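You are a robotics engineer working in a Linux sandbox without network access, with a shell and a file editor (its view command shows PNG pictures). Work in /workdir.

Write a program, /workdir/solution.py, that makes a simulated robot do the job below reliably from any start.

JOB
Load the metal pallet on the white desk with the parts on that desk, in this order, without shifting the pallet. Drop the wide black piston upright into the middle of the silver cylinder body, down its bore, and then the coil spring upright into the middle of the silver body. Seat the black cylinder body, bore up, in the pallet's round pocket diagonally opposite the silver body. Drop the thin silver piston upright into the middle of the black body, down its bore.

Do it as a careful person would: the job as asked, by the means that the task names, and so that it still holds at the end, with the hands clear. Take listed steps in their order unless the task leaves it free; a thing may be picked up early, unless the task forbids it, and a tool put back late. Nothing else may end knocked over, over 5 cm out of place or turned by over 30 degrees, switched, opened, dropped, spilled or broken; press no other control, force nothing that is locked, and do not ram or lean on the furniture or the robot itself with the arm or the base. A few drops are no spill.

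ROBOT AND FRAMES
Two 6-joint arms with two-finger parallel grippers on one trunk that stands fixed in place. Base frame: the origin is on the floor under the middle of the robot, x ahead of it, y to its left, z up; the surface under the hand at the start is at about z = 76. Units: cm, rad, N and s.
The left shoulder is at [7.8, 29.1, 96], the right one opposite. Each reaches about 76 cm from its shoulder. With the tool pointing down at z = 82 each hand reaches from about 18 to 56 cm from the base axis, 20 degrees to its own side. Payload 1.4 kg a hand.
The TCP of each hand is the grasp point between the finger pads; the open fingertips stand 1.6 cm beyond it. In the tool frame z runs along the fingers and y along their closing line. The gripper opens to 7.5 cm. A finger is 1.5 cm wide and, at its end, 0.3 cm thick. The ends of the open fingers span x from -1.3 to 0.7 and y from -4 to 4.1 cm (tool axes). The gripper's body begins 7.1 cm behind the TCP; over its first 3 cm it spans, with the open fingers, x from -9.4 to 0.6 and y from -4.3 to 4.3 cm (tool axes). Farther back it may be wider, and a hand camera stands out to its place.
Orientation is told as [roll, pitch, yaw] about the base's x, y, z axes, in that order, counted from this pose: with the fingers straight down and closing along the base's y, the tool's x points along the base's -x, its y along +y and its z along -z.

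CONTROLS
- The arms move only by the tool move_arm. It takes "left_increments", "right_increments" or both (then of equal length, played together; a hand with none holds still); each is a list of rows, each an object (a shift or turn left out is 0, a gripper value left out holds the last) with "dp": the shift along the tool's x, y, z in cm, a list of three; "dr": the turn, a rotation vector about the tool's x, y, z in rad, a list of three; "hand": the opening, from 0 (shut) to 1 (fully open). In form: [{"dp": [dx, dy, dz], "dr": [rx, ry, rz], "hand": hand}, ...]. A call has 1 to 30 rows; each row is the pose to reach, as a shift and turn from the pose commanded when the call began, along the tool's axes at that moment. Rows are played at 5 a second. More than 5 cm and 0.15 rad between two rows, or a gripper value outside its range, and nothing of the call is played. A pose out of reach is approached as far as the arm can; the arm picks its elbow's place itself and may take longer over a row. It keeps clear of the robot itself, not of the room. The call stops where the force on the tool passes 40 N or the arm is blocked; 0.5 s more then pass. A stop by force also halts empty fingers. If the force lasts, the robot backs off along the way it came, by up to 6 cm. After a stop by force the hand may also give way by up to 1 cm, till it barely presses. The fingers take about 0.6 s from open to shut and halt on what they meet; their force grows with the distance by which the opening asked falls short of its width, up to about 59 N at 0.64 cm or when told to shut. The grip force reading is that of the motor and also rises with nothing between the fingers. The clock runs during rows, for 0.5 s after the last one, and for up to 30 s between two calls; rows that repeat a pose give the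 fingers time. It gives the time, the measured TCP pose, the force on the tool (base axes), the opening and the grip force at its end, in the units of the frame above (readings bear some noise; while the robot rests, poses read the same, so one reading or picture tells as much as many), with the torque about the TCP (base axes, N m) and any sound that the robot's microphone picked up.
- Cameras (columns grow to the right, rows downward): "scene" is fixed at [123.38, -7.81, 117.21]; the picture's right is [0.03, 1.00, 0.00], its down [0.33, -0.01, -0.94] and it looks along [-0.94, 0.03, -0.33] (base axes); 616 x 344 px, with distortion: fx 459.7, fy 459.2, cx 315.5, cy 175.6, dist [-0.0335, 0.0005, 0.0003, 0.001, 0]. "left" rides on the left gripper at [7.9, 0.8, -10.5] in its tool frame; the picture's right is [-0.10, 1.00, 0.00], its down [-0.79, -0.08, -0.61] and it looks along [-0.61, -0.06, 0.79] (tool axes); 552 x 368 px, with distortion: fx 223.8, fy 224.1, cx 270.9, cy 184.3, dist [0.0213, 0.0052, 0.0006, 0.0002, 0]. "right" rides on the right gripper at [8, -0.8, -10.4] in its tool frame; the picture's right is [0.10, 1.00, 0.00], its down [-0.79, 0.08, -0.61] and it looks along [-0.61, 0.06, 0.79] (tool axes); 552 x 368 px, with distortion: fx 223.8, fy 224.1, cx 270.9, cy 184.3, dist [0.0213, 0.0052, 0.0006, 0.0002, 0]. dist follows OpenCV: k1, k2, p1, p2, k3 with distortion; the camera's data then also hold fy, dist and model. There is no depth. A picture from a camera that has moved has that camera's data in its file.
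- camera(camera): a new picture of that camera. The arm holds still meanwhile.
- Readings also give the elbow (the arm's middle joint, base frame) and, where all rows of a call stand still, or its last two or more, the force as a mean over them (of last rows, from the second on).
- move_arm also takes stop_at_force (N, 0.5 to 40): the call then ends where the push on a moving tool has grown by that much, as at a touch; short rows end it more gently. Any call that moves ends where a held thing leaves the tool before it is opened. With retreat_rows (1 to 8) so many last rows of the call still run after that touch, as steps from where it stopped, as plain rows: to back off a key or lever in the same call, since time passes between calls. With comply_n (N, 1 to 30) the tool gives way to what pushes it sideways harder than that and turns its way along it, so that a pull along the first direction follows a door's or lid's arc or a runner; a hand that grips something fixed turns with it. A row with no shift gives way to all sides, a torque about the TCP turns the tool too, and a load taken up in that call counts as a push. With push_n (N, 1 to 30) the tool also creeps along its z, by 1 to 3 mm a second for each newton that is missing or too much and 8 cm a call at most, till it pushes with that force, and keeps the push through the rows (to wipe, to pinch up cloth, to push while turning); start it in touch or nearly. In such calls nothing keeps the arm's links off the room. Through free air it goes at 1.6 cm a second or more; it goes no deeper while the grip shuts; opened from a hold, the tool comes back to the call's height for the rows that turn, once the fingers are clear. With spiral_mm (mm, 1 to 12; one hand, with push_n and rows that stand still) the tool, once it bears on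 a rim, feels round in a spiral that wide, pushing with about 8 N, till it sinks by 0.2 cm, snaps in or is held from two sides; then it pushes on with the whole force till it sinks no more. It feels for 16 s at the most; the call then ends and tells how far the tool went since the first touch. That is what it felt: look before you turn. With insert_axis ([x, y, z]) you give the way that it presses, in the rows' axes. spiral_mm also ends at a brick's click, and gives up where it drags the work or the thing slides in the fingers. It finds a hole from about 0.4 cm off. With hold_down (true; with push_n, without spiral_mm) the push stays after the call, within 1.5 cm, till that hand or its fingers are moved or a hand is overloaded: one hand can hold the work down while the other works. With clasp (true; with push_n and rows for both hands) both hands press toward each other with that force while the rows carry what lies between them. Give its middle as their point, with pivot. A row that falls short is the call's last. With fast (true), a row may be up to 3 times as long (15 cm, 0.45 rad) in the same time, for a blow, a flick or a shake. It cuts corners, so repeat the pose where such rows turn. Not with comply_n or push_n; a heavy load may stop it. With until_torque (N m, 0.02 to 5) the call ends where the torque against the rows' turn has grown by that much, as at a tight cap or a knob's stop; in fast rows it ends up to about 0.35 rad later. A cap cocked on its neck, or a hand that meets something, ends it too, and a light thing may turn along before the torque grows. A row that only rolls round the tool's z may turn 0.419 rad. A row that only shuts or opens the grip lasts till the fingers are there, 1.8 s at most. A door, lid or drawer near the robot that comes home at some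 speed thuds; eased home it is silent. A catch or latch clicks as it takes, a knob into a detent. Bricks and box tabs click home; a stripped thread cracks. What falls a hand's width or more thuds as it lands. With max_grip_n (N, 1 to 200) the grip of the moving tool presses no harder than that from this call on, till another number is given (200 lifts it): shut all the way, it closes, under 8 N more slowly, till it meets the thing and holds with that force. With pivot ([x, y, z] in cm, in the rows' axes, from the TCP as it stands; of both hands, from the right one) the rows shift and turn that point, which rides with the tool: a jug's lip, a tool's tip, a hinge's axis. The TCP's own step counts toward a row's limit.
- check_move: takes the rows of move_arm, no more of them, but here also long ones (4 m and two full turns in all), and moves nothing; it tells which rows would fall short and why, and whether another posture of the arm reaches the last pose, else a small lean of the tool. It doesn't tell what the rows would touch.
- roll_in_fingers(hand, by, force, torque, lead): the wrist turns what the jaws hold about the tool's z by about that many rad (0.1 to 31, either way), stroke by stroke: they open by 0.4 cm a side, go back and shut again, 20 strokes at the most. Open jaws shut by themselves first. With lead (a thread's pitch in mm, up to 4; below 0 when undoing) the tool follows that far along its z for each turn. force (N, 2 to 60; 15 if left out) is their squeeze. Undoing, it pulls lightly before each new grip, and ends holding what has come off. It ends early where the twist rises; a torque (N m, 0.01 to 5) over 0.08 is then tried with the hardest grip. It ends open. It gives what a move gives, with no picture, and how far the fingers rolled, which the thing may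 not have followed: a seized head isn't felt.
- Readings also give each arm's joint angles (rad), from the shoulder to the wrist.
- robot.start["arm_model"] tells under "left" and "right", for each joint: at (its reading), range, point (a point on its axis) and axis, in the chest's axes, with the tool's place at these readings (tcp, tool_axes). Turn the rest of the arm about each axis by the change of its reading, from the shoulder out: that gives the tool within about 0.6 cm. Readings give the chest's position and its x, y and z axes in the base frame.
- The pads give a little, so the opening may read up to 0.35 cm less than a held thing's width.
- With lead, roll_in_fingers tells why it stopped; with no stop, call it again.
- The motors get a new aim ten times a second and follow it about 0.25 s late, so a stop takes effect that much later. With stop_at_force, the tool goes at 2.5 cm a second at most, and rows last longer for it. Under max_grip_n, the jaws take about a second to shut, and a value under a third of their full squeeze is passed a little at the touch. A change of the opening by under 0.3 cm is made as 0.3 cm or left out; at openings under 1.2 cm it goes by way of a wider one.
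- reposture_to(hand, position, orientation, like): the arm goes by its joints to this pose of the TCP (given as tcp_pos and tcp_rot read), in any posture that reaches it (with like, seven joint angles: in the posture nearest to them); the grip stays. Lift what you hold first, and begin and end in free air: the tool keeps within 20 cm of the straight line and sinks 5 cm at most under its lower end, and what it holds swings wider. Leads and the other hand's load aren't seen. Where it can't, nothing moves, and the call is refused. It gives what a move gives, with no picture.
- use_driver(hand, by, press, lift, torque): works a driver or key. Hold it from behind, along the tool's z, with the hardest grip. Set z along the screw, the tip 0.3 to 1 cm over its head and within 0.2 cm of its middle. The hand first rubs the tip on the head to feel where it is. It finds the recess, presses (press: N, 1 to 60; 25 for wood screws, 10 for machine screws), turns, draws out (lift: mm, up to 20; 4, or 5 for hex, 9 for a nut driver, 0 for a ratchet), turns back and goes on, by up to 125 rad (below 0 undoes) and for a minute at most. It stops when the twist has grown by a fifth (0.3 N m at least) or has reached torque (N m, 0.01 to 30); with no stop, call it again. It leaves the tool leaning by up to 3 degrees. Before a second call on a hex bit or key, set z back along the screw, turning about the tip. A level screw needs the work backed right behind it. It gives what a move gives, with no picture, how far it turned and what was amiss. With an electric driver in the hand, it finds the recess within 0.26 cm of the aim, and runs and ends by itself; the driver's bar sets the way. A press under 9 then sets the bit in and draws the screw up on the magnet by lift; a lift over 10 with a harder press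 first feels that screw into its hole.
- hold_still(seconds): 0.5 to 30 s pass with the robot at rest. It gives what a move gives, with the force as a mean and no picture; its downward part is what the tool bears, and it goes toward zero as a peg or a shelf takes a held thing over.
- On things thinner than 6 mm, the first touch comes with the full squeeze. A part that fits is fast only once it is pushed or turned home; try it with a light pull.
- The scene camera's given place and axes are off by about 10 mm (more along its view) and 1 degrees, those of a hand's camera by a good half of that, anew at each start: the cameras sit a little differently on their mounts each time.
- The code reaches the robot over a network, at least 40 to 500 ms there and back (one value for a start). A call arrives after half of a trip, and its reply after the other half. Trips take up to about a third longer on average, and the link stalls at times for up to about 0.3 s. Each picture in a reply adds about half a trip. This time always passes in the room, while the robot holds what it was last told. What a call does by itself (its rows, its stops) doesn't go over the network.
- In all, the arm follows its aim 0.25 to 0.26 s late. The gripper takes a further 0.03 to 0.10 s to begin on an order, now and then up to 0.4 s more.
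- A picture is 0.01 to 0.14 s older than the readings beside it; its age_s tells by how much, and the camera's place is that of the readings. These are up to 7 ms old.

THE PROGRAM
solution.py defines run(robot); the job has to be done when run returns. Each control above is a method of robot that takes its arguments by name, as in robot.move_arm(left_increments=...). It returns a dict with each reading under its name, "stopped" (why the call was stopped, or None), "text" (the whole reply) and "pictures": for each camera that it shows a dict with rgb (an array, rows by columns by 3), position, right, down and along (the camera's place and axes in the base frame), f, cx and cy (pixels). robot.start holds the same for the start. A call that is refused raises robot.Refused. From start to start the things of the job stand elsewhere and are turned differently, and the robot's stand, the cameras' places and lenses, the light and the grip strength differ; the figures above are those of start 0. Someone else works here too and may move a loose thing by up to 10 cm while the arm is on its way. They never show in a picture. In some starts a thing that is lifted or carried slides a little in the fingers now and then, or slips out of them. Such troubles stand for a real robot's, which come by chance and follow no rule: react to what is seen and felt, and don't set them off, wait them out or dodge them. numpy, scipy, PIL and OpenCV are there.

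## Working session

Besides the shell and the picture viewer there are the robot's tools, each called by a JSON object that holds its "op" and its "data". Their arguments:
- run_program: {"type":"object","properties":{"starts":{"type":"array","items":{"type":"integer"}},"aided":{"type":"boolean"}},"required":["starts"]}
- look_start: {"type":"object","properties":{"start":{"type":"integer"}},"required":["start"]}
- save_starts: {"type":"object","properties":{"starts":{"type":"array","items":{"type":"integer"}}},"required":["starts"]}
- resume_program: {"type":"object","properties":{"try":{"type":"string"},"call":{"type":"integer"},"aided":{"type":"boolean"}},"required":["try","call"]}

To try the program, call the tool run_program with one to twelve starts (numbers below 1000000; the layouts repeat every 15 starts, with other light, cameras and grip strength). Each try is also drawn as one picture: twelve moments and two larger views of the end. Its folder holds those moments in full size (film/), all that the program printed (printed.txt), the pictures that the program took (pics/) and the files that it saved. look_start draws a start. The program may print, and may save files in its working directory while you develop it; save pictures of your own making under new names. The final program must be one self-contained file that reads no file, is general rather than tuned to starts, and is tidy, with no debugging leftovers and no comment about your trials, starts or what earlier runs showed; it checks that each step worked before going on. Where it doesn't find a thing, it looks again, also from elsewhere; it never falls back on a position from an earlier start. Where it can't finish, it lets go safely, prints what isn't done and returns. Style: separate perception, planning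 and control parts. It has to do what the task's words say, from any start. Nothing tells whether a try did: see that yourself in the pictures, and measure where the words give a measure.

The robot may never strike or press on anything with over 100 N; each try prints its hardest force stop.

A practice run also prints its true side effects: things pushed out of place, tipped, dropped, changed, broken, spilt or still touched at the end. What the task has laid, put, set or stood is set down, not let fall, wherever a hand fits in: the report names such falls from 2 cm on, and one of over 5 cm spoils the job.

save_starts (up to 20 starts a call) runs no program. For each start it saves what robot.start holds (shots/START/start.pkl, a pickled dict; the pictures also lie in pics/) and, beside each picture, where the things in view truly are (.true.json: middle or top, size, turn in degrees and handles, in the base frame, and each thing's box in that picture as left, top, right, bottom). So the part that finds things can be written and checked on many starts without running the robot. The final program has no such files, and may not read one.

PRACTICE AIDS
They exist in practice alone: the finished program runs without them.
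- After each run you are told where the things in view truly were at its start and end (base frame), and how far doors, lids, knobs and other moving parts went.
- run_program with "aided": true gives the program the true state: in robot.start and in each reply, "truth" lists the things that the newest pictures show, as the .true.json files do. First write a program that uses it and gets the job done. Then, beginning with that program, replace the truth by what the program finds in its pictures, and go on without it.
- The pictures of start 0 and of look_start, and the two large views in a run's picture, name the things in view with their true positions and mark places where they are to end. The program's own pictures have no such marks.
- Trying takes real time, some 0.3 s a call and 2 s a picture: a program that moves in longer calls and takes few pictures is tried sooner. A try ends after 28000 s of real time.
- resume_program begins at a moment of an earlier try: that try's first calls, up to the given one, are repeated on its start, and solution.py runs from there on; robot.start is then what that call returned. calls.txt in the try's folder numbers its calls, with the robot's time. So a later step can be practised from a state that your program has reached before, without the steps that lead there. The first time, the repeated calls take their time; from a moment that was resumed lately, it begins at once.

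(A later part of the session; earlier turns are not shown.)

```bash
cd /workdir/dev; ls; cat build.py; cat dbg.py; cat x1.py; cat v1.py v2.py
```

```text
__pycache__
an1.py
an2.py
an3.py
an4.py
an5.py
an6.py
an7.py
an8.py
base0.py
build.py
dbg.py
dims.pkl
dims2.pkl
dv.py
f1.py
f2.py
f3.py
fit0.py
kin0.py
mont.py
pal_006_start13.pkl
pal_006_start5.pkl
poses.pkl
sol.py
src_v1
t1.py
t2.py
t3.py
t4.py
t5.py
t6.py
t7.py
v1.py
v2.py
v3.py
v4.py
vis0.py
x1.py
x2.py
x3.py
z1.py
import glob,sys
src=''.join(open(f).read() for f in sorted(glob.glob('/workdir/src/[a-z]_*.py'))).rstrip()+'\n'
open('/workdir/dev/sol.py','w').write(src)
if len(sys.argv)>1:
    extra='' if sys.argv[1]=='final' else '\n\n'+open('/workdir/dev/dbg.py').read()+open('/workdir/dev/'+sys.argv[1]).read()
    open('/workdir/solution.py','w').write(src+extra)
# ---- development hooks
import pickle, time, sys, traceback
np.set_printoptions(linewidth=200,suppress=True,precision=2)
TN={WIDE_PISTON:'wide piston',SPRING:'coil spring',BLACK_BODY:'narrow-bore cylinder body',THIN_PISTON:'thin piston',PALLET:'workpiece pallet'}
REC=[];FITS=[];CUR={'g':1}
def P_(*a):
    if 'out' not in CUR: CUR['out']=open('log.txt','w')
    _print('[%d]'%CUR['robot'].n,*a,file=CUR['out'],flush=True)
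_print=print
def print(*a,**k): _print(*a,**k); P_('PRINT',*a)
class Rec:
    def __init__(s,r): s.r=r; s.start=r.start; s.Refused=r.Refused; s.n=0; s.truth={t['name']:t for t in r.start.get('truth',[])}
    def __getattr__(s,name):
        def f(**kw):
            r=getattr(s.r,name)(**kw); s.n+=1; REC.append((name,kw,r))
            for t in r.get('truth',[]):
                o=s.truth.get(t['name']); job=CUR.get('job'); part=[p for p in TN if TN[p]==t['name']]
                if o and part and name!='camera' and not job.world.is_held(part[0]) and (np.abs(np.subtract(o['centre'],t['centre'])).max()>0.35 or abs(o['tilt']-t['tilt'])>10): P_('TRUTH',t['name'],o['centre'],'->',t['centre'],'tilt',t['tilt'])
            if name=='camera': CUR['data']=r['pictures'][kw['camera']]
            else: CUR['r']=r
            CUR['fresh']={t['name'] for t in r.get('truth',[])}; s.truth.update({t['name']:t for t in r.get('truth',[])})
            if r.get('stopped'): P_('STOP',r['stopped'])
            snd=[(k,v) for k,v in r.items() if 'sound' in k or 'heard' in k]
            if snd: P_('SOUND',snd)
            return r
        return f
def truth_pallet(T):
    c=np.array(T['workpiece pallet']['centre'],float); c[2]=76
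    return pose(c,rotation(Z*np.radians(T['workpiece pallet']['yaw'])))
def wrap(cls,name):
    def deco(g):
        f=getattr(cls,name); setattr(cls,name,lambda s,*a,**k:g(f,s,*a,**k))
    return deco
def err_of(world,thing):
    T=CUR['robot'].truth
    if TN[thing] not in CUR.get('fresh',()) or 'workpiece pallet' not in T: return ''
    t=T[TN[thing]]; me=carry(truth_pallet(T),carry(world.pose(thing,PALLET),thing.height/2*Z))
    return ' err %s tilt %s/%.0f'%(((me-t['centre'])*10).round(1),t['tilt'],np.degrees(np.arccos(min(1,world.pose(thing,PALLET)[2,2]))))
@wrap(Watcher,'track')
def _(f,s,view,thing,slack=None):
    source=view.source; cam=(source,'camera'); g,S=s.world.predict(thing,cam); scr=s.matcher(view,thing,s.world.pose(None,cam)).screens; par=s.world.parent(thing)
    fit=f(s,view,thing,slack); d=twist_between(g,fit.pose)
    FITS.append(dict(n=CUR['robot'].n,data=CUR['data'],name=thing.name,guess=g,cov=S,pose=fit.pose,q=fit.quality,scr=[(a.solid.corners,a.pose,a.margin,a.backdrop) for a in scr],held=par in s.world.arms,source=source,post=s.world.pose(thing,cam),cam=s.world.pose(cam),width=s.world.arms[source].width if source in s.world.arms else 0))
    msg='%s %s q %.2f sup %.0f inn %s'%(source[0],thing.name[:11],fit.quality,fit.support,(d*sigmas(10,1000)).round(1)[:5])
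    if thing is not PALLET:
        if par in s.world.arms:
            h=s.world.pose(thing,par); msg+=' held %s ax %s'%(h[:3,3],h[:3,2])
        msg+=err_of(s.world,thing)
    if thing is not PALLET or fit.quality<.55 or CUR.get('v'): P_(msg)
    return fit
@wrap(Watcher,'seek_pallet')
def _(f,s,view):
    f(s,view); P_('SEEK pallet',view.source,PALLET in s.known and s.world.pose(PALLET)[:2,3])
@wrap(Watcher,'sightings')
def _(f,s,view,part):
    new=part not in view.sightings; r=f(s,view,part)
    if new: P_('   sight',view.source[0],part.name[:11],' '.join('%.2f%s'%(a.quality,(s.world.pose(PALLET)@a.place)[:3,3].round(1)) for a in sorted(r,key=lambda a:-a.quality)[:3]))
    return r
@wrap(Watcher,'know')
def _(f,s,thing):
    f(s,thing)
    if thing is not PALLET: P_('FOUND',thing.name,s.world.pose(thing)[:3,3],err_of(s.world,thing))
@wrap(Watcher,'shows_stem')
def _(f,s,*a):
    r=f(s,*a); P_('stem',r); return r
@wrap(Hand,'play')
def _(f,s,path,*a,**k):
    r=f(s,path,*a,**k); st=CUR.get('step'); t=s.tool(); msg='   go n %d z %.2f'%(len(path),t[2,3])
    if st and s.world.parent(st.part)==s.side:
        msg+=' foot %s w %.2f'%((rotation(-heading_of(t)*Z)@(s.world.pose(st.part)[:3,3]-CUR['job'].mouth(st))*10).round(1),s.arm.width)+err_of(s.world,st.part)
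    elif st and st.part in s.world.frames and np.linalg.norm(t[:3,3]-s.world.pose(st.part)[:3,3])<4:
        msg+=' pad %s'%((rotation(-heading_of(t)*Z)@(carry(t,PAD_POINT)-s.world.pose(st.part)[:3,3])*10).round(1))
    if CUR.get('g'): P_(msg)
    return r
@wrap(Hand,'set_width')
def _(f,s,w,**k):
    r=f(s,w,**k); P_('width',round(w,2),'->',r,CUR['r'][s.side+'_grasp_force']); return r
@wrap(Job,'load')
def _(f,s,step): CUR['step']=step; P_('=====',step.part.name); return f(s,step)
@wrap(Job,'feel_in')
def _(f,s,*a):
    r=f(s,*a); P_('FEEL',r); return r
_plan=plan_transfer
def plan_transfer(*a,**k):
    t=time.time(); p=_plan(*a,**k); P_('PLAN',p and {k:(round(float(v),2) if not isinstance(v,str) else v) for k,v in p.__dict__.items()},'%.1fs'%(time.time()-t)); return p
def main(robot,body):
    r=CUR['robot']=Rec(robot)
    try: body(r)
    except Exception: P_(traceback.format_exc()); traceback.print_exc(file=sys.stdout)
    pickle.dump(dict(start=robot.start,rec=REC,fits=FITS),open('rec.pkl','wb'))
@wrap(Job,'__init__')
def _(f,s,robot): CUR['job']=s; f(s,robot)
def run(robot): main(robot,lambda r:Job(r).run())
from dv import *
def show(run,sel,path='../view/a.png',cols=6,size=(260,260),pad=14,key='pose'):
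    D=pickle.load(open(f'../runs/{run}/rec.pkl','rb')); TH={t.name:t for t in PARTS+(PALLET,)}; ims=[];lab=[]
    for f in D['fits']:
        if sel(f):
            m=Matcher(Picture(f['data']),TH[f['name']].shape,[Screen(Solid(a),*b) for a,*b in f['scr']])
            ims.append(overlay(f['data']['rgb'],m,f[key],size=size,pad=pad,flip=f['source']!='scene')); lab.append('%d %.2f'%(f['n'],f['q']))
    montage(ims,cols,path,lab)
if __name__=='__main__': show(sys.argv[1],eval('lambda f:'+sys.argv[2]))
from dv import *
def crop(f,h,size=150,half=1.9):
    p=Picture(f['data']); c=carry(f['post'],[0,0,h/2]); uv=p.project(c); r=half*p.focal[0]/c[2]; s=size/2/r
    M=np.array([[s,0,size/2-s*uv[0]],[0,s,size/2-s*uv[1]]])
    im=cv2.warpAffine(f['data']['rgb'],M,(size,size),flags=cv2.INTER_CUBIC)
    return im[::-1,::-1] if f['source']!='scene' else im
if __name__=='__main__':
    ims=[];lab=[]
    for run in ['008_start5']+['009_start%d'%i for i in (0,1,2,3,4,6)]:
        D=pickle.load(open(f'../runs/{run}/rec.pkl','rb'))
        F=[f for f in D['fits'] if f['name']==sys.argv[1]][:8]
        for f in F: ims.append(crop(f,2.1,170)); lab.append('%d %.2f'%(f['n'],f['q']))
        while len(ims)%8: ims.append(np.zeros((170,170,3),'u1')); lab.append('')
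    montage(ims,8,'../view/a.png',lab)
```

{"op": "run_program", "data": {"starts": [7,8,9,10,11,12,14,13], "aided": true}}

```text
start 7: the program ran to its end; ended at 270 s after 149 calls; force stops 0; side effects: none; picture: runs/015_start7/film.png
truly, at the start (base frame, cm): wide piston middle [43.0, 2.1, 77.0], turned 40.0 degrees; wide-bore cylinder body middle [56.4, -11.2, 80.7], turned 135.0 degrees; coil spring middle [45.6, -8.7, 76.7], turned 126.0 degrees; narrow-bore cylinder body middle [58.6, 14.8, 77.1], turned -115.0 degrees; pallet 04 front right pocket top [59.9, 1.6, 79.4], turned 135.0 degrees; thin piston middle [49.0, 6.2, 77.0], turned -23.0 degrees; workpiece pallet middle [58.1, -4.8, 78.0], turned 135.0 degrees; laptop middle [44.7, -38.7, 77.2], turned -139.0 degrees; network plug middle [58.6, -23.8, 77.4], turned -139.0 degrees
truly, at the end (base frame, cm): wide piston middle [56.3, -11.1, 80.8], turned 17.0 degrees; wide-bore cylinder body middle [56.3, -11.2, 80.7], turned 141.0 degrees; coil spring middle [56.3, -11.1, 80.9], turned 118.0 degrees; narrow-bore cylinder body middle [59.8, 1.6, 80.6], turned -124.0 degrees; pallet 04 front right pocket top [59.8, 1.6, 79.4], turned 135.0 degrees; thin piston middle [59.8, 1.6, 80.8], turned -21.0 degrees; laptop middle [44.7, -38.7, 77.2], turned -139.0 degrees; enter key middle [40.6, -46.3, 78.5], slid to -0.0 (shut 0.0, open 0.2); network plug middle [58.6, -23.8, 77.4], turned -139.0 degrees; laptop lid middle [56.5, -52.3, 91.0], turned to 112.0 degrees (shut 0.0, open 130.0); workpiece pallet middle [58.1, -4.8, 78.0], turned 135.0 degrees
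truly, parts that move: enter key slides from 0 (shut) to 2 (open) mm: -0 at the start, -0 to -0 on the way, -0 at the end; laptop lid turns from 0 (shut) to 130 (open) degrees: 112 at the start, 112 to 112 on the way, 112 at the end
the wide black piston isn't where it was

start 8: the program ran to its end; ended at 273 s after 142 calls; force stops 0; side effects: none; picture: runs/015_start8/film.png
truly, at the start (base frame, cm): wide piston middle [47.0, 0.5, 77.0], turned 24.0 degrees; wide-bore cylinder body middle [51.2, -16.4, 80.7], turned 135.0 degrees; coil spring middle [41.3, -9.6, 76.7], turned 58.0 degrees; narrow-bore cylinder body middle [60.5, 12.2, 77.1], turned -106.0 degrees; pallet 04 front right pocket top [54.7, -3.6, 79.4], turned 135.0 degrees; thin piston middle [49.4, 9.5, 77.0], turned 64.0 degrees; workpiece pallet middle [53.0, -10.0, 78.0], turned 135.0 degrees; network plug middle [55.0, -27.3, 77.4], turned -139.0 degrees; laptop middle [41.2, -42.3, 77.2], turned -139.0 degrees
truly, at the end (base frame, cm): wide piston middle [51.1, -16.3, 80.8], turned 4.0 degrees; wide-bore cylinder body middle [51.2, -16.3, 80.7], turned 135.0 degrees; coil spring middle [51.0, -16.2, 80.9], turned 56.0 degrees; narrow-bore cylinder body middle [54.6, -3.6, 80.6], turned -123.0 degrees; pallet 04 front right pocket top [54.7, -3.6, 79.4], turned 135.0 degrees; thin piston middle [54.7, -3.6, 80.8], turned 47.0 degrees; laptop middle [41.2, -42.3, 77.2], turned -139.0 degrees; network plug middle [55.0, -27.3, 77.4], turned -139.0 degrees; enter key middle [37.1, -49.8, 78.5], slid to -0.0 (shut 0.0, open 0.2); workpiece pallet middle [53.0, -10.0, 78.0], turned 135.0 degrees; laptop lid middle [52.9, -55.8, 91.0], turned to 112.0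 degrees (shut 0.0, open 130.0)
truly, parts that move: enter key slides from 0 (shut) to 2 (open) mm: -0 at the start, -0 to -0 on the way, -0 at the end; laptop lid turns from 0 (shut) to 130 (open) degrees: 112 at the start, 112 to 112 on the way, 112 at the end

start 9: the program ran to its end; ended at 275 s after 148 calls; force stops 0; side effects: none; picture: runs/015_start9/film.png
truly, at the start (base frame, cm): wide piston middle [47.0, -9.5, 77.0], turned 102.0 degrees; wide-bore cylinder body middle [61.5, -10.2, 80.7], turned 135.0 degrees; coil spring middle [53.6, 5.8, 76.7], turned -68.0 degrees; narrow-bore cylinder body middle [61.7, 18.5, 77.1], turned -41.0 degrees; pallet 04 front right pocket top [64.9, 2.6, 79.4], turned 135.0 degrees; thin piston middle [44.1, 2.9, 77.0], turned -51.0 degrees; laptop middle [44.7, -38.7, 77.2], turned -139.0 degrees; network plug middle [58.6, -23.8, 77.4], turned -139.0 degrees; enter key middle [40.6, -46.3, 78.5], slid to -0.0 (shut 0.0, open 0.2); workpiece pallet middle [63.2, -3.8, 78.0], turned 135.0 degrees
truly, at the end (base frame, cm): wide piston middle [61.4, -10.2, 80.8], turned 78.0 degrees; wide-bore cylinder body middle [61.4, -10.2, 80.7], turned 135.0 degrees; coil spring middle [61.3, -10.3, 80.9], turned -85.0 degrees; narrow-bore cylinder body middle [64.9, 2.6, 80.6], turned -54.0 degrees; pallet 04 front right pocket top [64.9, 2.6, 79.4], turned 135.0 degrees; thin piston middle [64.9, 2.6, 80.8], turned -44.0 degrees; laptop middle [44.7, -38.7, 77.2], turned -139.0 degrees; enter key middle [40.6, -46.3, 78.5], slid to -0.0 (shut 0.0, open 0.2); network plug middle [58.6, -23.8, 77.4], turned -139.0 degrees; laptop lid middle [56.5, -52.3, 91.0], turned to 112.0 degrees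 (shut 0.0, open 130.0); workpiece pallet middle [63.2, -3.8, 78.0], turned 135.0 degrees
truly, parts that move: enter key slides from 0 (shut) to 2 (open) mm: -0 at the start, -0 to -0 on the way, -0 at the end; laptop lid turns from 0 (shut) to 130 (open) degrees: 112 at the start, 112 to 112 on the way, 112 at the end
the wide black piston isn't where it was

start 10: the program ran to its end; ended at 257 s after 142 calls; force stops 0; side effects: none; picture: runs/015_start10/film.png
truly, at the start (base frame, cm): wide piston middle [55.3, 12.9, 77.0], turned 56.0 degrees; wide-bore cylinder body middle [56.0, -4.7, 80.7], turned 135.0 degrees; coil spring middle [46.7, -4.9, 76.7], turned -177.0 degrees; narrow-bore cylinder body middle [60.7, 17.0, 77.1], turned -174.0 degrees; pallet 04 front right pocket top [59.4, 8.1, 79.4], turned 135.0 degrees; thin piston middle [48.3, 8.6, 77.0], turned -97.0 degrees; workpiece pallet middle [57.7, 1.7, 78.0], turned 135.0 degrees; laptop middle [44.7, -38.7, 77.2], turned -139.0 degrees; network plug middle [58.6, -23.8, 77.4], turned -139.0 degrees; enter key middle [40.6, -46.3, 78.5], slid to -0.0 (shut 0.0, open 0.2)
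truly, at the end (base frame, cm): wide piston middle [55.9, -4.8, 80.8], turned 38.0 degrees; wide-bore cylinder body middle [55.9, -4.8, 80.7], turned 138.0 degrees; coil spring middle [55.9, -4.8, 80.9], turned 165.0 degrees; narrow-bore cylinder body middle [59.4, 8.1, 80.6], turned 170.0 degrees; pallet 04 front right pocket top [59.4, 8.1, 79.4], turned 135.0 degrees; thin piston middle [59.3, 8.1, 80.8], turned -88.0 degrees; laptop middle [44.7, -38.7, 77.2], turned -139.0 degrees; enter key middle [40.6, -46.3, 78.5], slid to -0.0 (shut 0.0, open 0.2); network plug middle [58.6, -23.8, 77.4], turned -139.0 degrees; laptop lid middle [56.5, -52.3, 91.0], turned to 112.0 degrees (shut 0.0, open 130.0); workpiece pallet middle [57.7, 1.7, 78.0], turned 135.0 degrees
truly, parts that move: enter key slides from 0 (shut) to 2 (open) mm: -0 at the start, -0 to -0 on the way, -0 at the end; laptop lid turns from 0 (shut) to 130 (open) degrees: 112 at the start, 112 to 112 on the way, 112 at the end

start 11: the program ran to its end; ended at 306 s after 152 calls; force stops 0; side effects: none; picture: runs/015_start11/film.png
truly, at the start (base frame, cm): wide piston middle [44.8, -1.3, 77.0], turned 113.0 degrees; wide-bore cylinder body middle [63.0, -4.6, 80.7], turned 135.0 degrees; coil spring middle [51.0, -8.7, 76.7], turned 156.0 degrees; narrow-bore cylinder body middle [51.7, 12.7, 77.1], turned 43.0 degrees; pallet 04 front right pocket top [66.5, 8.2, 79.4], turned 135.0 degrees; thin piston middle [48.5, 6.6, 77.0], turned -47.0 degrees; laptop middle [44.7, -38.7, 77.2], turned -139.0 degrees; network plug middle [58.6, -23.8, 77.4], turned -139.0 degrees; enter key middle [40.6, -46.3, 78.5], slid to -0.0 (shut 0.0, open 0.2); workpiece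 pallet middle [64.8, 1.8, 78.0], turned 135.0 degrees
truly, at the end (base frame, cm): wide piston middle [63.0, -4.5, 80.8], turned 101.0 degrees; wide-bore cylinder body middle [63.0, -4.5, 80.7], turned 134.0 degrees; coil spring middle [63.0, -4.6, 80.9], turned 154.0 degrees; narrow-bore cylinder body middle [66.4, 8.3, 80.6], turned 42.0 degrees; pallet 04 front right pocket top [66.5, 8.2, 79.4], turned 135.0 degrees; thin piston middle [66.5, 8.3, 80.8], turned -36.0 degrees; laptop middle [44.7, -38.7, 77.2], turned -139.0 degrees; enter key middle [40.6, -46.3, 78.5], slid to -0.0 (shut 0.0, open 0.2); network plug middle [58.6, -23.8, 77.4], turned -139.0 degrees; laptop lid middle [56.5, -52.3, 91.0], turned to 112.0 degrees (shut 0.0, open 130.0)
truly, parts that move: enter key slides from 0 (shut) to 2 (open) mm: -0 at the start, -0 to -0 on the way, -0 at the end; laptop lid turns from 0 (shut) to 130 (open) degrees: 112 at the start, 112 to 112 on the way, 112 at the end

start 12: the program ran to its end; ended at 320 s after 131 calls; force stops 0; side effects: none; picture: runs/015_start12/film.png
truly, at the start (base frame, cm): wide piston middle [46.2, -0.4, 77.0], turned 52.0 degrees; wide-bore cylinder body middle [60.6, -2.2, 80.7], turned 135.0 degrees; coil spring middle [48.5, 3.7, 76.7], turned -99.0 degrees; narrow-bore cylinder body middle [70.9, 16.6, 77.1], turned 50.0 degrees; pallet 04 front right pocket top [64.0, 10.6, 79.4], turned 135.0 degrees; thin piston middle [65.8, 21.5, 77.0], turned 160.0 degrees; workpiece pallet middle [62.3, 4.2, 78.0], turned 135.0 degrees; laptop middle [48.2, -35.2, 77.2], turned -139.0 degrees; network plug middle [62.1, -20.2, 77.4], turned -139.0 degrees; enter key middle [44.2,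 -42.7, 78.5], slid to -0.0 (shut 0.0, open 0.2)
truly, at the end (base frame, cm): wide-bore cylinder body middle [60.5, -2.3, 80.7], turned 136.0 degrees; coil spring middle [60.2, -2.3, 82.6], turned -112.0 degrees; narrow-bore cylinder body middle [70.9, 16.6, 77.1], turned 50.0 degrees; pallet 04 front right pocket top [64.0, 10.6, 79.4], turned 135.0 degrees; thin piston middle [65.8, 21.5, 77.0], turned 160.0 degrees; workpiece pallet middle [62.3, 4.2, 78.0], turned 135.0 degrees; laptop middle [48.2, -35.2, 77.2], turned -139.0 degrees; enter key middle [44.2, -42.7, 78.5], slid to -0.0 (shut 0.0, open 0.2); network cable middle [79.6, 0.3, 75.0]; laptop lid middle [60.0, -48.8, 91.0], turned to 112.0 degrees (shut 0.0, open 130.0); network plug middle [62.1, -20.2, 77.4], turned -139.0 degrees
truly, parts that move: enter key slides from 0 (shut) to 2 (open) mm: -0 at the start, -0 to -0 on the way, -0 at the end; laptop lid turns from 0 (shut) to 130 (open) degrees: 112 at the start, 112 to 112 on the way, 112 at the end
the coil spring isn't seen in its place
the coil spring wasn't found
no hand can take the coil spring to its place
no hand can take the coil spring to its place
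Traceback (most recent call last):
  File "solution.py", line 1489, in main
    try: body(r)
         ~~~~^^^
  File "solution.py", line 1494, in <lambda>
    def run(robot): main(robot,lambda r:Job(r).run())
                                        ~~~~~~~~~~^^
  File "solution.py", line 1394, in run
    self.load(step)
    ~~~~~~~~~^^^^^^
  File "solution.py", line 1433, in <lambda>
    f=getattr(cls,name); setattr(cls,name,lambda s,*a,**k:g(f,s,*a,**k))
                                                          ~^^^^^^^^^^^^
  File "solution.py", line 1480, in _
    def _(f,s,step): CUR['step']=step; P_('=====',step.part.name); return f(s,step)
                                                                          ~^^^^^^^^
  File "solution.py", line 1389, in load
    raise Trouble(f"the {part.name} isn't loaded")
<run_path>.Trouble: the coil spring isn't loaded

start 14: the program ran to its end; ended at 287 s after 147 calls; force stops 0; side effects: none; picture: runs/015_start14/film.png
truly, at the start (base frame, cm): wide piston middle [45.7, 6.9, 77.0], turned 116.0 degrees; wide-bore cylinder body middle [60.1, -7.5, 80.7], turned 135.0 degrees; coil spring middle [49.2, 0.3, 76.7], turned 107.0 degrees; narrow-bore cylinder body middle [68.4, 21.8, 77.1], turned 149.0 degrees; pallet 04 front right pocket top [63.5, 5.3, 79.4], turned 135.0 degrees; thin piston middle [57.7, 18.2, 77.0], turned -138.0 degrees; workpiece pallet middle [61.8, -1.1, 78.0], turned 135.0 degrees; laptop middle [48.2, -35.2, 77.2], turned -139.0 degrees; network plug middle [62.1, -20.2, 77.4], turned -139.0 degrees
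truly, at the end (base frame, cm): wide piston middle [59.9, -7.6, 80.8], turned 101.0 degrees; wide-bore cylinder body middle [60.0, -7.5, 80.7], turned 134.0 degrees; coil spring middle [60.0, -7.5, 80.9], turned 97.0 degrees; narrow-bore cylinder body middle [63.5, 5.3, 80.6], turned 137.0 degrees; pallet 04 front right pocket top [63.5, 5.3, 79.4], turned 135.0 degrees; thin piston middle [63.4, 5.2, 80.8], turned -142.0 degrees; laptop middle [48.2, -35.2, 77.2], turned -139.0 degrees; enter key middle [44.2, -42.7, 78.5], slid to -0.0 (shut 0.0, open 0.2); laptop lid middle [60.0, -48.8, 91.0], turned to 112.0 degrees (shut 0.0, open 130.0); network plug middle [62.1, -20.2, 77.4], turned -139.0 degrees; workpiece pallet middle [61.8, -1.1, 78.0], turned 135.0 degrees
truly, parts that move: enter key slides from 0 (shut) to 2 (open) mm: -0 at the start, -0 to -0 on the way, -0 at the end; laptop lid turns from 0 (shut) to 130 (open) degrees: 112 at the start, 112 to 112 on the way, 112 at the end
the wide black piston isn't where it was

start 13: the program ran to its end; ended at 258 s after 143 calls; force stops 0; side effects: none; picture: runs/015_start13/film.png
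truly, at the start (base frame, cm): wide piston middle [39.3, -6.5, 77.0], turned -22.0 degrees; wide-bore cylinder body middle [51.4, -16.2, 80.7], turned 135.0 degrees; coil spring middle [44.3, -6.9, 76.7], turned 144.0 degrees; narrow-bore cylinder body middle [58.2, 9.7, 77.1], turned -69.0 degrees; pallet 04 front right pocket top [54.9, -3.4, 79.4], turned 135.0 degrees; thin piston middle [45.9, 2.3, 77.0], turned 158.0 degrees; workpiece pallet middle [53.2, -9.8, 78.0], turned 135.0 degrees; laptop middle [41.2, -42.3, 77.2], turned -139.0 degrees; network plug middle [55.0, -27.3, 77.4], turned -139.0 degrees; enter key middle [37.1, -49.8, 78.5], slid to -0.0 (shut 0.0, open 0.2)
truly, at the end (base frame, cm): wide piston middle [51.5, -16.1, 80.8], turned -39.0 degrees; wide-bore cylinder body middle [51.5, -16.2, 80.7], turned 138.0 degrees; coil spring middle [51.4, -16.0, 80.9], turned 171.0 degrees; narrow-bore cylinder body middle [54.9, -3.4, 80.6], turned -82.0 degrees; pallet 04 front right pocket top [54.9, -3.4, 79.4], turned 135.0 degrees; thin piston middle [54.9, -3.4, 80.8], turned 151.0 degrees; laptop middle [41.2, -42.3, 77.2], turned -139.0 degrees; network plug middle [55.0, -27.3, 77.4], turned -139.0 degrees; enter key middle [37.1, -49.8, 78.5], slid to -0.0 (shut 0.0, open 0.2); workpiece pallet middle [53.2, -9.7, 78.0], turned 135.0 degrees; laptop lid middle [52.9, -55.8, 91.0], turned to 112.0 degrees (shut 0.0, open 130.0)
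truly, parts that move: enter key slides from 0 (shut) to 2 (open) mm: -0 at the start, -0 to -0 on the way, -0 at the end; laptop lid turns from 0 (shut) to 130 (open) degrees: 112 at the start, 112 to 112 on the way, 112 at the end
```

```bash
cd /workdir/runs; grep -v "sight" 015_start12/log.txt | sed -n 1,140p | cut -c1-200
```

```text
[1] SEEK pallet scene [62.28  3.59]
[2]    go n 10 z 99.88
[3]    go n 12 z 98.67
[5]    go n 8 z 94.24
[7]    go n 14 z 93.99
[9]    go n 8 z 88.44
[11]    go n 10 z 100.58
[12]    go n 10 z 98.77
[14]    go n 8 z 94.15
[16]    go n 14 z 93.76
[18]    go n 8 z 88.45
[19] FOUND black cylinder body [70.41 16.9  76.  ]  err [ 0.5 -0.6 -0.3] tilt 0/0
[19] FOUND wide black piston [45.85 -0.22 76.  ]  err [0.7 0.  0.5] tilt 0/0
[19] FOUND coil spring [48.11  3.79 76.  ]  err [ 0.6 -1.1 -0.1] tilt 0/0
[19] FOUND thin silver piston [65.2  21.76 76.  ]  err [-0.2 -0.6  0. ] tilt 0/0
[19] ===== wide black piston
[20]    go n 6 z 86.96
[21] r black cylin q 0.00 sup 0 inn [0. 0. 0. 0. 0.] err [ 0.9 -1.2 -0.6] tilt 0/0
[21] r wide black  q 0.95 sup 50 inn [-1.4  2.2 -0.7  4.6 -3. ] err [0.3 0.1 0.3] tilt 0/0
[21] r coil spring q 0.93 sup 49 inn [-2.   2.2  0.   0.4  1. ] err [-0.   0.2 -0.4] tilt 0/0
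[21] r thin silver q 0.00 sup 0 inn [0. 0. 0. 0. 0.] err [-0.1 -0.1 -0.4] tilt 0/0
[22] s black cylin q 0.83 sup 120 inn [-1.4  0.7 -0.7 -1.8  1.1] err [ 0.1  0.2 -0.7] tilt 0/0
[22] s wide black  q 0.96 sup 64 inn [ 0.2 -1.1  0.4 -1.1  0.4] err [ 0.1 -0.1  0.4] tilt 0/0
[22] s coil spring q 0.95 sup 40 inn [ 0.  -0.2 -0.2 -1.  -1.2] err [-0.1 -0.  -0.3] tilt 0/0
[22] s thin silver q 0.77 sup 65 inn [-0.6  1.1 -0.1 -0.   0.1] err [-0.9  0.4 -0.5] tilt 0/0
[22] PLAN {'cost': 0.18, 'side': 'right', 'pitch': 0.86, 'pick_heading': 0.65, 'place_heading': 0.48, 'tilt': 0.1} 3.0s
[23]    go n 15 z 84.98
[24] r pallet q 0.55 sup 235 inn [-0.9 -0.1  2.3 -3.4 -0.5]
[24] r wide black  q 0.96 sup 61 inn [ 0.4  0.6 -0.4  1.3  0.8] err [0.2 0.  0.4] tilt 0/0
[25]    go n 4 z 81.15
[26] r wide black  q 0.92 sup 64 inn [ 0.2 -0.  -0.1  1.4  0.9] err [0.3 0.1 0.4] tilt 0/0
[27]    go n 6 z 78.66 pad [-0.8  0.8 20.4]
[28] r pallet q 0.45 sup 59 inn [-0.2  0.2  0.2 -1.6  1.9]
[28] r wide black  q 0.85 sup 63 inn [ 0.2 -0.1  0.1  2.7 -1.1] err [0.3 0.1 0.5] tilt 0/0
[29]    go n 2 z 78.67 pad [-0.8  0.  20.5]
[30]    go n 3 z 78.67 pad [-0.9 -0.1 20.5]
[30] width 0 -> 0.65 29.1
[31] r pallet q 0.47 sup 53 inn [-0.   0.2  0.2 -1.2  1.1]
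[31] r wide black  q 0.95 sup 44 inn [  0.6   0.4   0.3  12.  -11.6] held [1.38 0.02 2.43] ax [-0.74 -0.01 -0.67] err [-0.6  1.2 -0.2] tilt 1/1
[32]    go n 4 z 80.19 foot [-103.7  100.2  -43.2] w 0.65 err [-0.4  0.2  1. ] tilt 1/1
[33] r wide black  q 0.86 sup 33 inn [ 0.3  0.3 -0.1  2.2 -3.8] held [1.37 0.02 2.45] ax [-0.74 -0.01 -0.67] err [-0.4  0.5  0.8] tilt 1/1
[34]    go n 15 z 86.60 foot [-4.8  2.7 19.9] w 0.65 err [ 1.1  0.8 -0.7] tilt 7/6
[35] r wide black  q 0.87 sup 44 inn [ 0.3  0.2 -0.1  1.6 -2.7] held [1.36 0.02 2.46] ax [-0.74 -0.01 -0.67] err [ 0.6  1.3 -0.5] tilt 7/5
[36]    go n 4 z 85.19 foot [-5.9  0.4  5.7] w 0.65 err [1.2 1.1 0.2] tilt 7/6
[37] r wide black  q 0.95 sup 22 inn [ 0.2  0.1 -0.1 -0.2 -1.6] held [1.36 0.02 2.47] ax [-0.74 -0.01 -0.67] err [1.6 1.2 0.2] tilt 7/6
[38]    go n 8 z 84.57 foot [-6.2 -0.6 -0.6] w 0.65 err [ 1.6  1.1 -1.1] tilt 8/7
[39]    go n 8 z 84.56 foot [-3.5  0.4 -0.7] w 0.65 err [ 1.5  1.1 -0.2] tilt 8/7
[40]    go n 8 z 84.53 foot [-1.1 -0.7 -1. ] w 0.65 err [ 1.1  1.3 -0.5] tilt 8/6
[41]    go n 8 z 83.81 foot [-2.  -0.8 -8.3] w 0.65 err [ 0.5  1.9 -0.9] tilt 9/8
[42]    go n 2 z 83.90 foot [-2.  -0.8 -7.4] w 0.65 err [0.5 1.9 0. ] tilt 9/8
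[42] FEEL True
[43]    go n 3 z 83.84 foot [-0.8 -1.1 -8. ] w 1.55 err [ 0.7 -0.9 13.5] tilt 0/7
[43] width 1.6 -> 1.55 0.0
[44]    go n 2 z 84.01
[45]    go n 3 z 84.17
[45] width 0 -> 0.0 0.0
[46]    go n 3 z 84.20
[46] width 1.6 -> 1.6 0.1
[47]    go n 7 z 87.60
[48]    go n 8 z 92.27
[49] stem True
[49] ===== coil spring
[50]    go n 5 z 87.14
[51] r black cylin q 0.00 sup 0 inn [0. 0. 0. 0. 0.] err [ 0.2  0.4 -0.7] tilt 0/0
[51] r coil spring q 0.93 sup 49 inn [ 0.4  0.3 -0.1  0.3 -0.4] err [ 0.2  0.2 -0.3] tilt 0/0
[51] r thin silver q 0.00 sup 0 inn [0. 0. 0. 0. 0.] err [-0.7  0.6 -0.6] tilt 0/0
[52] s black cylin q 0.82 sup 120 inn [-0.5  0.7 -0.4 -0.7  0.6] err [ 0.1  0.7 -0.8] tilt 0/0
[52] s coil spring q 0.94 sup 39 inn [-0.  -0.  -0.   0.3 -0.5] err [ 0.2  0.2 -0.3] tilt 0/0
[52] s thin silver q 0.76 sup 65 inn [-0.1  0.2 -0.1 -0.2  0.1] err [-0.9  0.8 -0.7] tilt 0/0
[52] PLAN {'cost': 0.08, 'side': 'right', 'pitch': 0.75, 'pick_heading': 0.68, 'place_heading': 0.48, 'tilt': 0.03} 1.6s
[53]    go n 13 z 84.43
[54] r pallet q 0.51 sup 237 inn [-0.7  0.5  0.2  0.7 -0.5]
[54] r coil spring q 0.90 sup 49 inn [0.1 0.5 0.1 1.7 1.5] err [ 0.2  0.3 -0.3] tilt 0/0
[55]    go n 4 z 80.86
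[56] r coil spring q 0.85 sup 48 inn [0.1 0.1 0.1 0.5 1. ] err [ 0.2  0.3 -0.2] tilt 0/0
[57]    go n 6 z 78.44 pad [-0.8  0.8 17.4]
[58] r coil spring q 0.78 sup 46 inn [-0.2  0.1  0.5  1.2  1.2] err [0.1 0.2 0.1] tilt 0/0
[59]    go n 3 z 78.29 pad [-0.4  0.9 15.8]
[59] width 0 -> 1.42 13.1
[60] r coil spring q 0.80 sup 32 inn [-0.   1.5 -0.  -5.5 -1.2] held [0.96 0.03 2.24] ax [-0.69  0.   -0.73] err [-0.   1.7  0.1] tilt 0/1
[61]    go n 4 z 79.95 foot [-55.4 123.4 -41.9] w 1.42 err [0.8 1.5 0.6] tilt 0/1
[62] r coil spring q 0.83 sup 32 inn [ 0.1  0.1 -0.  -2.5  2.7] held [0.96 0.03 2.24] ax [-0.69  0.   -0.73] err [-0.3  1.5 -0.2] tilt 0/1
[63]    go n 14 z 86.33 foot [-1.7 -0.6 21.8] w 1.42 err [ 0.5  1.  -0.2] tilt 1/2
[64] r coil spring q 0.65 sup 33 inn [-0.   0.  -0.  -6.9  4.3] held [0.96 0.03 2.24] ax [-0.69  0.   -0.72] err [0.8 1.2 0.1] tilt 1/2
[65]    go n 4 z 84.87 foot [-1.1 -0.3  7.2] w 1.42 err [1.  1.4 0.2] tilt 1/2
[66] r pallet q 0.54 sup 207 inn [ 0.2  0.1 -0.1  1.2 -0.8]
[66] r coil spring q 0.85 sup 16 inn [ -0.7   0.1  -5.9   1.5 137.3] held [1.4  0.09 2.62] ax [-0.76 -0.08 -0.64] err [ 1.2  1.2 -5.7] tilt 1/9
[67]    go n 3 z 85.47 foot [-4.8 -1.   8.2] w 1.42 err [ 1.2  1.6 -4.8] tilt 5/5
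[68]    go n 2 z 85.32 foot [-1.9 -0.8  6.7] w 1.42 err [ 0.8  1.1 -6.3] tilt 6/5
[69]    go n 8 z 84.25 foot [-2.6  1.7 -4.1] w 1.42 err [ 1.1  0.9 -5.2] tilt 5/6
[70]    go n 2 z 84.24 foot [-3.   2.1 -4.2] w 1.42 err [ 1.6  1.1 -5.3] tilt 5/6
[70] FEEL True
[71]    go n 3 z 84.28 foot [-2.   2.2 -3.8] w 2.32 err [ 1.4  1.6 -3.8] tilt 2/6
[71] width 2.3 -> 2.32 0.1
[72]    go n 2 z 84.26
[73]    go n 3 z 84.19
[73] width 0 -> 1.42 12.7
[74]    go n 3 z 84.18
[74] width 2.3 -> 2.32 0.1
[75]    go n 7 z 87.31
[75] PRINT the coil spring isn't seen in its place
[76]    go n 3 z 87.39
[76] width 3.5 -> 3.52 0.1
[77]    go n 7 z 91.12
[78]    go n 11 z 91.07
[79] r black cylin q 0.94 sup 11 inn [-0.5  0.7 -0.3 -0.2  0.9] err [-0.3  1.1 -1. ] tilt 0/0
[79] r thin silver q 0.77 sup 65 inn [ 1.2 -1.2  0.7  2.  -0.3] err [-0.4  0.2 -0.2] tilt 0/0
[80] s black cylin q 0.83 sup 120 inn [-0.2  0.3 -0.2 -0.2  0.3] err [-0.1  1.  -0.9] tilt 0/0
[80] s thin silver q 0.75 sup 65 inn [-0.1  0.1 -0.   0.2  0.2] err [-0.4  0.2 -0.2] tilt 0/0
[81]    go n 6 z 89.82
[83]    go n 5 z 90.20
[85]    go n 9 z 89.44
[87]    go n 9 z 87.80
[89]    go n 9 z 88.80
[91]    go n 9 z 89.89
[93]    go n 11 z 100.20
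[94]    go n 11 z 90.25
[96]    go n 10 z 87.44
[98]    go n 9 z 87.70
[101] PRINT the coil spring wasn't found
[102]    go n 3 z 89.47
[102] width 3.5 -> 3.5 0.0
[103]    go n 7 z 93.48
[104]    go n 6 z 91.87
[105] l black cylin q 0.79 sup 120 inn [ 0.3 -0.2 -0.3 -0.2 -1.5] err [ 0.2  0.4 -0.4] tilt 0/0
[105] l thin silver q 0.00 sup 0 inn [0. 0. 0. 0. 0.] err [-0.2 -0.1  0.2] tilt 0/0
[106] s black cylin q 0.82 sup 120 inn [-0.1  0.2 -0.1 -0.1  0.2] err [ 0.2  0.4 -0.4] tilt 0/0
[106] s thin silver q 0.76 sup 65 inn [-0.   0.1 -0.  -0.1  0.1] err [-0.2 -0.1  0.1] tilt 0/0
[107]    go n 10 z 100.20
[108]    go n 10 z 89.47
[109] r pallet q 0.00 sup 0 inn [0. 0. 0. 0. 0.]
[110]    go n 9 z 89.24
[112]    go n 5 z 90.08
[114]    go n 5 z 89.78
[116]    go n 4 z 87.74
[118]    go n 9 z 88.71
[119] FOUND coil spring [80.93 19.02 76.  ]  err [216.9 205.4 -58.7] tilt 2/0
[119] PLAN None 2.9s
[119] PRINT no hand can take the coil spring to its place
[120]    go n 3 z 88.75
```

{"op": "run_program", "data": {"starts": [0,1,2,3,4,5], "aided": true}}

```text
start 0: the program ran to its end; ended at 292 s after 146 calls; force stops 0; side effects: none; picture: runs/016_start0/film.png
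truly, at the start (base frame, cm): wide piston middle [41.9, -1.3, 77.0], turned -115.0 degrees; wide-bore cylinder body middle [56.0, -4.8, 80.7], turned 135.0 degrees; coil spring middle [47.4, 8.3, 76.7], turned 86.0 degrees; narrow-bore cylinder body middle [64.3, 21.2, 77.1], turned 5.0 degrees; pallet 04 front right pocket top [59.5, 8.0, 79.4], turned 135.0 degrees; thin piston middle [60.9, 15.6, 77.0], turned -168.0 degrees; enter key middle [40.6, -46.3, 78.5], slid to -0.0 (shut 0.0, open 0.2); laptop middle [44.7, -38.7, 77.2], turned -139.0 degrees; laptop lid middle [56.5, -52.3, 91.0], turned to 112.0 degrees (shut 0.0, open 130.0); workpiece pallet middle [57.8, 1.6, 78.0], turned 135.0 degrees; network plug middle [58.6, -23.8, 77.4], turned -139.0 degrees
truly, at the end (base frame, cm): wide piston middle [55.9, -4.8, 80.8], turned -128.0 degrees; wide-bore cylinder body middle [56.0, -4.8, 80.7], turned 135.0 degrees; coil spring middle [55.9, -4.8, 80.9], turned 70.0 degrees; narrow-bore cylinder body middle [59.4, 8.0, 80.6], turned -9.0 degrees; pallet 04 front right pocket top [59.5, 8.0, 79.4], turned 135.0 degrees; thin piston middle [59.5, 8.1, 80.8], turned -170.0 degrees; laptop middle [44.7, -38.7, 77.2], turned -139.0 degrees; enter key middle [40.6, -46.3, 78.5], slid to -0.0 (shut 0.0, open 0.2); network plug middle [58.6, -23.8, 77.4], turned -139.0 degrees; laptop lid middle [56.5, -52.3, 91.0], turned to 112.0 degrees (shut 0.0, open 130.0); workpiece pallet middle [57.8, 1.6, 78.0], turned 135.0 degrees
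truly, parts that move: enter key slides from 0 (shut) to 2 (open) mm: -0 at the start, -0 to -0 on the way, -0 at the end; laptop lid turns from 0 (shut) to 130 (open) degrees: 112 at the start, 112 to 112 on the way, 112 at the end
the coil spring isn't where it was

start 1: the program ran to its end; ended at 284 s after 143 calls; force stops 0; side effects: none; picture: runs/016_start1/film.png
truly, at the start (base frame, cm): wide piston middle [58.5, -3.1, 77.0], turned 90.0 degrees; wide-bore cylinder body middle [65.4, -21.2, 80.7], turned 135.0 degrees; coil spring middle [60.1, -7.6, 76.7], turned -56.0 degrees; narrow-bore cylinder body middle [67.7, 2.0, 77.1], turned 26.0 degrees; pallet 04 front right pocket top [68.9, -8.5, 79.4], turned 135.0 degrees; thin piston middle [63.4, -5.4, 77.0], turned 41.0 degrees; laptop middle [41.2, -42.3, 77.2], turned -139.0 degrees; network plug middle [55.0, -27.3, 77.4], turned -139.0 degrees; enter key middle [37.1, -49.8, 78.5], slid to -0.0 (shut 0.0, open 0.2); laptop lid middle [52.9, -55.8, 91.0], turned to 112.0 degrees (shut 0.0, open 130.0); workpiece pallet middle [67.2, -14.8, 78.0], turned 135.0 degrees
truly, at the end (base frame, cm): wide piston middle [65.4, -21.1, 80.8], turned 79.0 degrees; wide-bore cylinder body middle [65.4, -21.2, 80.7], turned 141.0 degrees; coil spring middle [65.4, -21.2, 80.9], turned -70.0 degrees; narrow-bore cylinder body middle [68.9, -8.5, 80.6], turned 19.0 degrees; pallet 04 front right pocket top [69.0, -8.5, 79.4], turned 135.0 degrees; thin piston middle [68.8, -8.5, 80.8], turned 36.0 degrees; laptop middle [41.2, -42.3, 77.2], turned -139.0 degrees; network plug middle [55.0, -27.3, 77.4], turned -139.0 degrees; enter key middle [37.1, -49.8, 78.5], slid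 to -0.0 (shut 0.0, open 0.2); laptop lid middle [52.9, -55.8, 91.0], turned to 112.0 degrees (shut 0.0, open 130.0); workpiece pallet middle [67.2, -14.9, 78.0], turned 135.0 degrees
truly, parts that move: enter key slides from 0 (shut) to 2 (open) mm: -0 at the start, -0 to -0 on the way, -0 at the end; laptop lid turns from 0 (shut) to 130 (open) degrees: 112 at the start, 112 to 112 on the way, 112 at the end

start 2: the program ran to its end; ended at 251 s after 138 calls; force stops 0; side effects: none; picture: runs/016_start2/film.png
truly, at the start (base frame, cm): wide piston middle [48.2, -9.5, 77.0], turned -86.0 degrees; wide-bore cylinder body middle [61.6, -10.4, 80.7], turned 135.0 degrees; coil spring middle [56.6, -13.0, 76.7], turned -137.0 degrees; narrow-bore cylinder body middle [65.1, 20.1, 77.1], turned -157.0 degrees; pallet 04 front right pocket top [65.1, 2.4, 79.4], turned 135.0 degrees; thin piston middle [43.4, 3.5, 77.0], turned -95.0 degrees; laptop middle [44.7, -38.7, 77.2], turned -139.0 degrees; network plug middle [58.6, -23.8, 77.4], turned -139.0 degrees; enter key middle [40.6, -46.3, 78.5], slid to -0.0 (shut 0.0, open 0.2); workpiece pallet middle [63.4, -4.0, 78.0], turned 135.0 degrees
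truly, at the end (base frame, cm): wide piston middle [61.5, -10.2, 80.8], turned -92.0 degrees; wide-bore cylinder body middle [61.6, -10.3, 80.7], turned 140.0 degrees; coil spring middle [61.6, -10.2, 80.9], turned -136.0 degrees; narrow-bore cylinder body middle [65.0, 2.5, 80.6], turned -167.0 degrees; pallet 04 front right pocket top [65.1, 2.4, 79.4], turned 135.0 degrees; thin piston middle [65.0, 2.4, 80.8], turned -89.0 degrees; laptop middle [44.7, -38.7, 77.2], turned -139.0 degrees; enter key middle [40.6, -46.3, 78.5], slid to -0.0 (shut 0.0, open 0.2); network plug middle [58.6, -23.8, 77.4], turned -139.0 degrees; laptop lid middle [56.5, -52.3, 91.0], turned to 112.0 degrees (shut 0.0, open 130.0); workpiece pallet middle [63.3, -4.0, 78.0], turned 135.0 degrees
truly, parts that move: enter key slides from 0 (shut) to 2 (open) mm: -0 at the start, -0 to -0 on the way, -0 at the end; laptop lid turns from 0 (shut) to 130 (open) degrees: 112 at the start, 112 to 112 on the way, 112 at the end

start 3: the program ran to its end; ended at 183 s after 83 calls; force stops 0; side effects: none; picture: runs/016_start3/film.png
truly, at the start (base frame, cm): wide piston middle [53.0, 10.5, 77.0], turned 14.0 degrees; wide-bore cylinder body middle [64.8, -2.8, 80.7], turned 135.0 degrees; coil spring middle [44.6, 2.3, 76.7], turned 39.0 degrees; narrow-bore cylinder body middle [63.8, 21.2, 77.1], turned -102.0 degrees; pallet 04 front right pocket top [68.3, 10.0, 79.4], turned 135.0 degrees; thin piston middle [65.9, 14.8, 77.0], turned 122.0 degrees; laptop middle [44.7, -38.7, 77.2], turned -139.0 degrees; network plug middle [58.6, -23.8, 77.4], turned -139.0 degrees; workpiece pallet middle [66.5, 3.6, 78.0], turned 135.0 degrees
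truly, at the end (base frame, cm): wide piston middle [64.7, -2.8, 80.8], turned -5.0 degrees; wide-bore cylinder body middle [64.7, -2.8, 80.7], turned 140.0 degrees; narrow-bore cylinder body middle [63.8, 21.2, 77.1], turned -102.0 degrees; pallet 04 front right pocket top [68.3, 10.0, 79.4], turned 135.0 degrees; thin piston middle [65.9, 14.8, 77.0], turned 122.0 degrees; workpiece pallet middle [66.5, 3.6, 78.0], turned 135.0 degrees; laptop middle [44.7, -38.7, 77.2], turned -139.0 degrees; enter key middle [40.6, -46.3, 78.5], slid to -0.0 (shut 0.0, open 0.2); network cable middle [76.0, -3.2, 75.0]; network plug middle [58.6, -23.8, 77.4], turned -139.0 degrees; laptop lid middle [56.5, -52.3, 91.0], turned to 112.0 degrees (shut 0.0, open 130.0)
truly, parts that move: enter key slides from 0 (shut) to 2 (open) mm: -0 at the start, -0 to -0 on the way, -0 at the end; laptop lid turns from 0 (shut) to 130 (open) degrees: 112 at the start, 112 to 112 on the way, 112 at the end
the left arm can't reach its aim
Traceback (most recent call last):
  File "solution.py", line 1381, in load
    self.pick(hand, part, plan)
    ~~~~~~~~~^^^^^^^^^^^^^^^^^^
  File "solution.py", line 1288, in pick
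    hand.travel(comfortable(hand.arm, grip(6)), SAFE_HEIGHT, opening_for(part))
    ~~~~~~~~~~~^^^^^^^^^^^^^^^^^^^^^^^^^^^^^^^^^^^^^^^^^^^^^^^^^^^^^^^^^^^^^^^^
  File "solution.py", line 1032, in travel
    self.go(shifted(self.tool(), (floor - self.tool()[2, 3]) * Z))
    ~~~~~~~^^^^^^^^^^^^^^^^^^^^^^^^^^^^^^^^^^^^^^^^^^^^^^^^^^^^^^^
  File "solution.py", line 1013, in go
    self.follow(self.line(targets, step), width)
                ~~~~~~~~~^^^^^^^^^^^^^^^
  File "solution.py", line 1006, in line
    raise Trouble(f"the {self.side} arm can't reach its aim")
<run_path>.Trouble: the left arm can't reach its aim

During handling of the above exception, another exception occurred:

Traceback (most recent call last):
  File "solution.py", line 1489, in main
    try: body(r)
         ~~~~^^^
  File "solution.py", line 1494, in <lambda>
    def run(robot): main(robot,lambda r:Job(r).run())
                                        ~~~~~~~~~~^^
  File "solution.py", line 1394, in run
    self.load(step)
    ~~~~~~~~~^^^^^^
  File "solution.py", line 1433, in <lambda>
    f=getattr(cls,name); setattr(cls,name,lambda s,*a,**k:g(f,s,*a,**k))
                                                          ~^^^^^^^^^^^^
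  File "solution.py", line 1480, in _
    def _(f,s,step): CUR['step']=step; P_('=====',step.part.name); return f(s,step)
                                                                          ~^^^^^^^^
  File "solution.py", line 1388, in load
    self.let_go(step)
    ~~~~~~~~~~~^^^^^^
  File "solution.py", line 1369, in let_go
    hand.rise(4)
    ~~~~~~~~~^^^
  File "solution.py", line 1016, in rise
    self.go(shifted(self.tool(), height * Z), step=0.7)
    ~~~~~~~^^^^^^^^^^^^^^^^^^^^^^^^^^^^^^^^^^^^^^^^^^^^
  File "solution.py", line 1013, in go
    self.follow(self.line(targets, step), width)
                ~~~~~~~~~^^^^^^^^^^^^^^^
  File "solution.py", line 1006, in line
    raise Trouble(f"the {self.side} arm can't reach its aim")
<run_path>.Trouble: the left arm can't reach its aim

start 4: the program ran to its end; ended at 266 s after 135 calls; force stops 0; side effects: none; picture: runs/016_start4/film.png
truly, at the start (base frame, cm): wide piston middle [41.2, 2.5, 77.0], turned 174.0 degrees; wide-bore cylinder body middle [62.3, -5.3, 80.7], turned 135.0 degrees; coil spring middle [45.8, -5.7, 76.7], turned 162.0 degrees; narrow-bore cylinder body middle [72.6, 12.8, 77.1], turned -8.0 degrees; pallet 04 front right pocket top [65.8, 7.5, 79.4], turned 135.0 degrees; thin piston middle [59.5, 9.2, 77.0], turned 47.0 degrees; laptop middle [44.7, -38.7, 77.2], turned -139.0 degrees; network plug middle [58.6, -23.8, 77.4], turned -139.0 degrees; enter key middle [40.6, -46.3, 78.5], slid to -0.0 (shut 0.0, open 0.2); workpiece pallet middle [64.1, 1.1, 78.0], turned 135.0 degrees
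truly, at the end (base frame, cm): wide piston middle [62.3, -5.4, 80.8], turned 140.0 degrees; wide-bore cylinder body middle [62.3, -5.3, 80.7], turned 135.0 degrees; coil spring middle [62.3, -5.4, 80.9], turned 151.0 degrees; narrow-bore cylinder body middle [65.8, 7.6, 80.6], turned 10.0 degrees; pallet 04 front right pocket top [65.8, 7.5, 79.4], turned 135.0 degrees; thin piston middle [65.8, 7.5, 80.8], turned 41.0 degrees; laptop middle [44.7, -38.7, 77.2], turned -139.0 degrees; enter key middle [40.6, -46.3, 78.5], slid to -0.0 (shut 0.0, open 0.2); network plug middle [58.6, -23.8, 77.4], turned -139.0 degrees; laptop lid middle [56.5, -52.3, 91.0], turned to 112.0 degrees (shut 0.0, open 130.0)
truly, parts that move: enter key slides from 0 (shut) to 2 (open) mm: -0 at the start, -0 to -0 on the way, -0 at the end; laptop lid turns from 0 (shut) to 130 (open) degrees: 112 at the start, 112 to 112 on the way, 112 at the end

start 5: the program ran to its end; ended at 241 s after 139 calls; force stops 0; side effects: none; picture: runs/016_start5/film.png
truly, at the start (base frame, cm): wide piston middle [48.9, 3.4, 77.0], turned -74.0 degrees; wide-bore cylinder body middle [52.3, -15.3, 80.7], turned 135.0 degrees; coil spring middle [36.9, -6.2, 76.7], turned -111.0 degrees; narrow-bore cylinder body middle [56.1, 12.5, 77.1], turned 17.0 degrees; pallet 04 front right pocket top [55.8, -2.5, 79.4], turned 135.0 degrees; thin piston middle [61.0, 4.0, 77.0], turned -153.0 degrees; workpiece pallet middle [54.0, -8.9, 78.0], turned 135.0 degrees; network plug middle [55.0, -27.3, 77.4], turned -139.0 degrees; laptop middle [41.2, -42.3, 77.2], turned -139.0 degrees; enter key middle [37.1, -49.8, 78.5], slid to -0.0 (shut 0.0, open 0.2)
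truly, at the end (base frame, cm): wide piston middle [52.3, -15.2, 80.8], turned -87.0 degrees; wide-bore cylinder body middle [52.2, -15.3, 80.7], turned 142.0 degrees; coil spring middle [52.4, -15.2, 80.9], turned -130.0 degrees; narrow-bore cylinder body middle [55.7, -2.4, 80.6], turned 3.0 degrees; pallet 04 front right pocket top [55.7, -2.5, 79.4], turned 135.0 degrees; thin piston middle [55.7, -2.5, 80.8], turned -164.0 degrees; laptop middle [41.2, -42.3, 77.2], turned -139.0 degrees; network plug middle [55.0, -27.3, 77.4], turned -139.0 degrees; enter key middle [37.1, -49.8, 78.5], slid to -0.0 (shut 0.0, open 0.2); workpiece pallet middle [54.0, -8.9, 78.0], turned 135.0 degrees; laptop lid middle [52.9, -55.8, 91.0], turned to 112.0 degrees (shut 0.0, open 130.0)
truly, parts that move: enter key slides from 0 (shut) to 2 (open) mm: -0 at the start, -0 to -0 on the way, -0 at the end; laptop lid turns from 0 (shut) to 130 (open) degrees: 112 at the start, 112 to 112 on the way, 112 at the end
```

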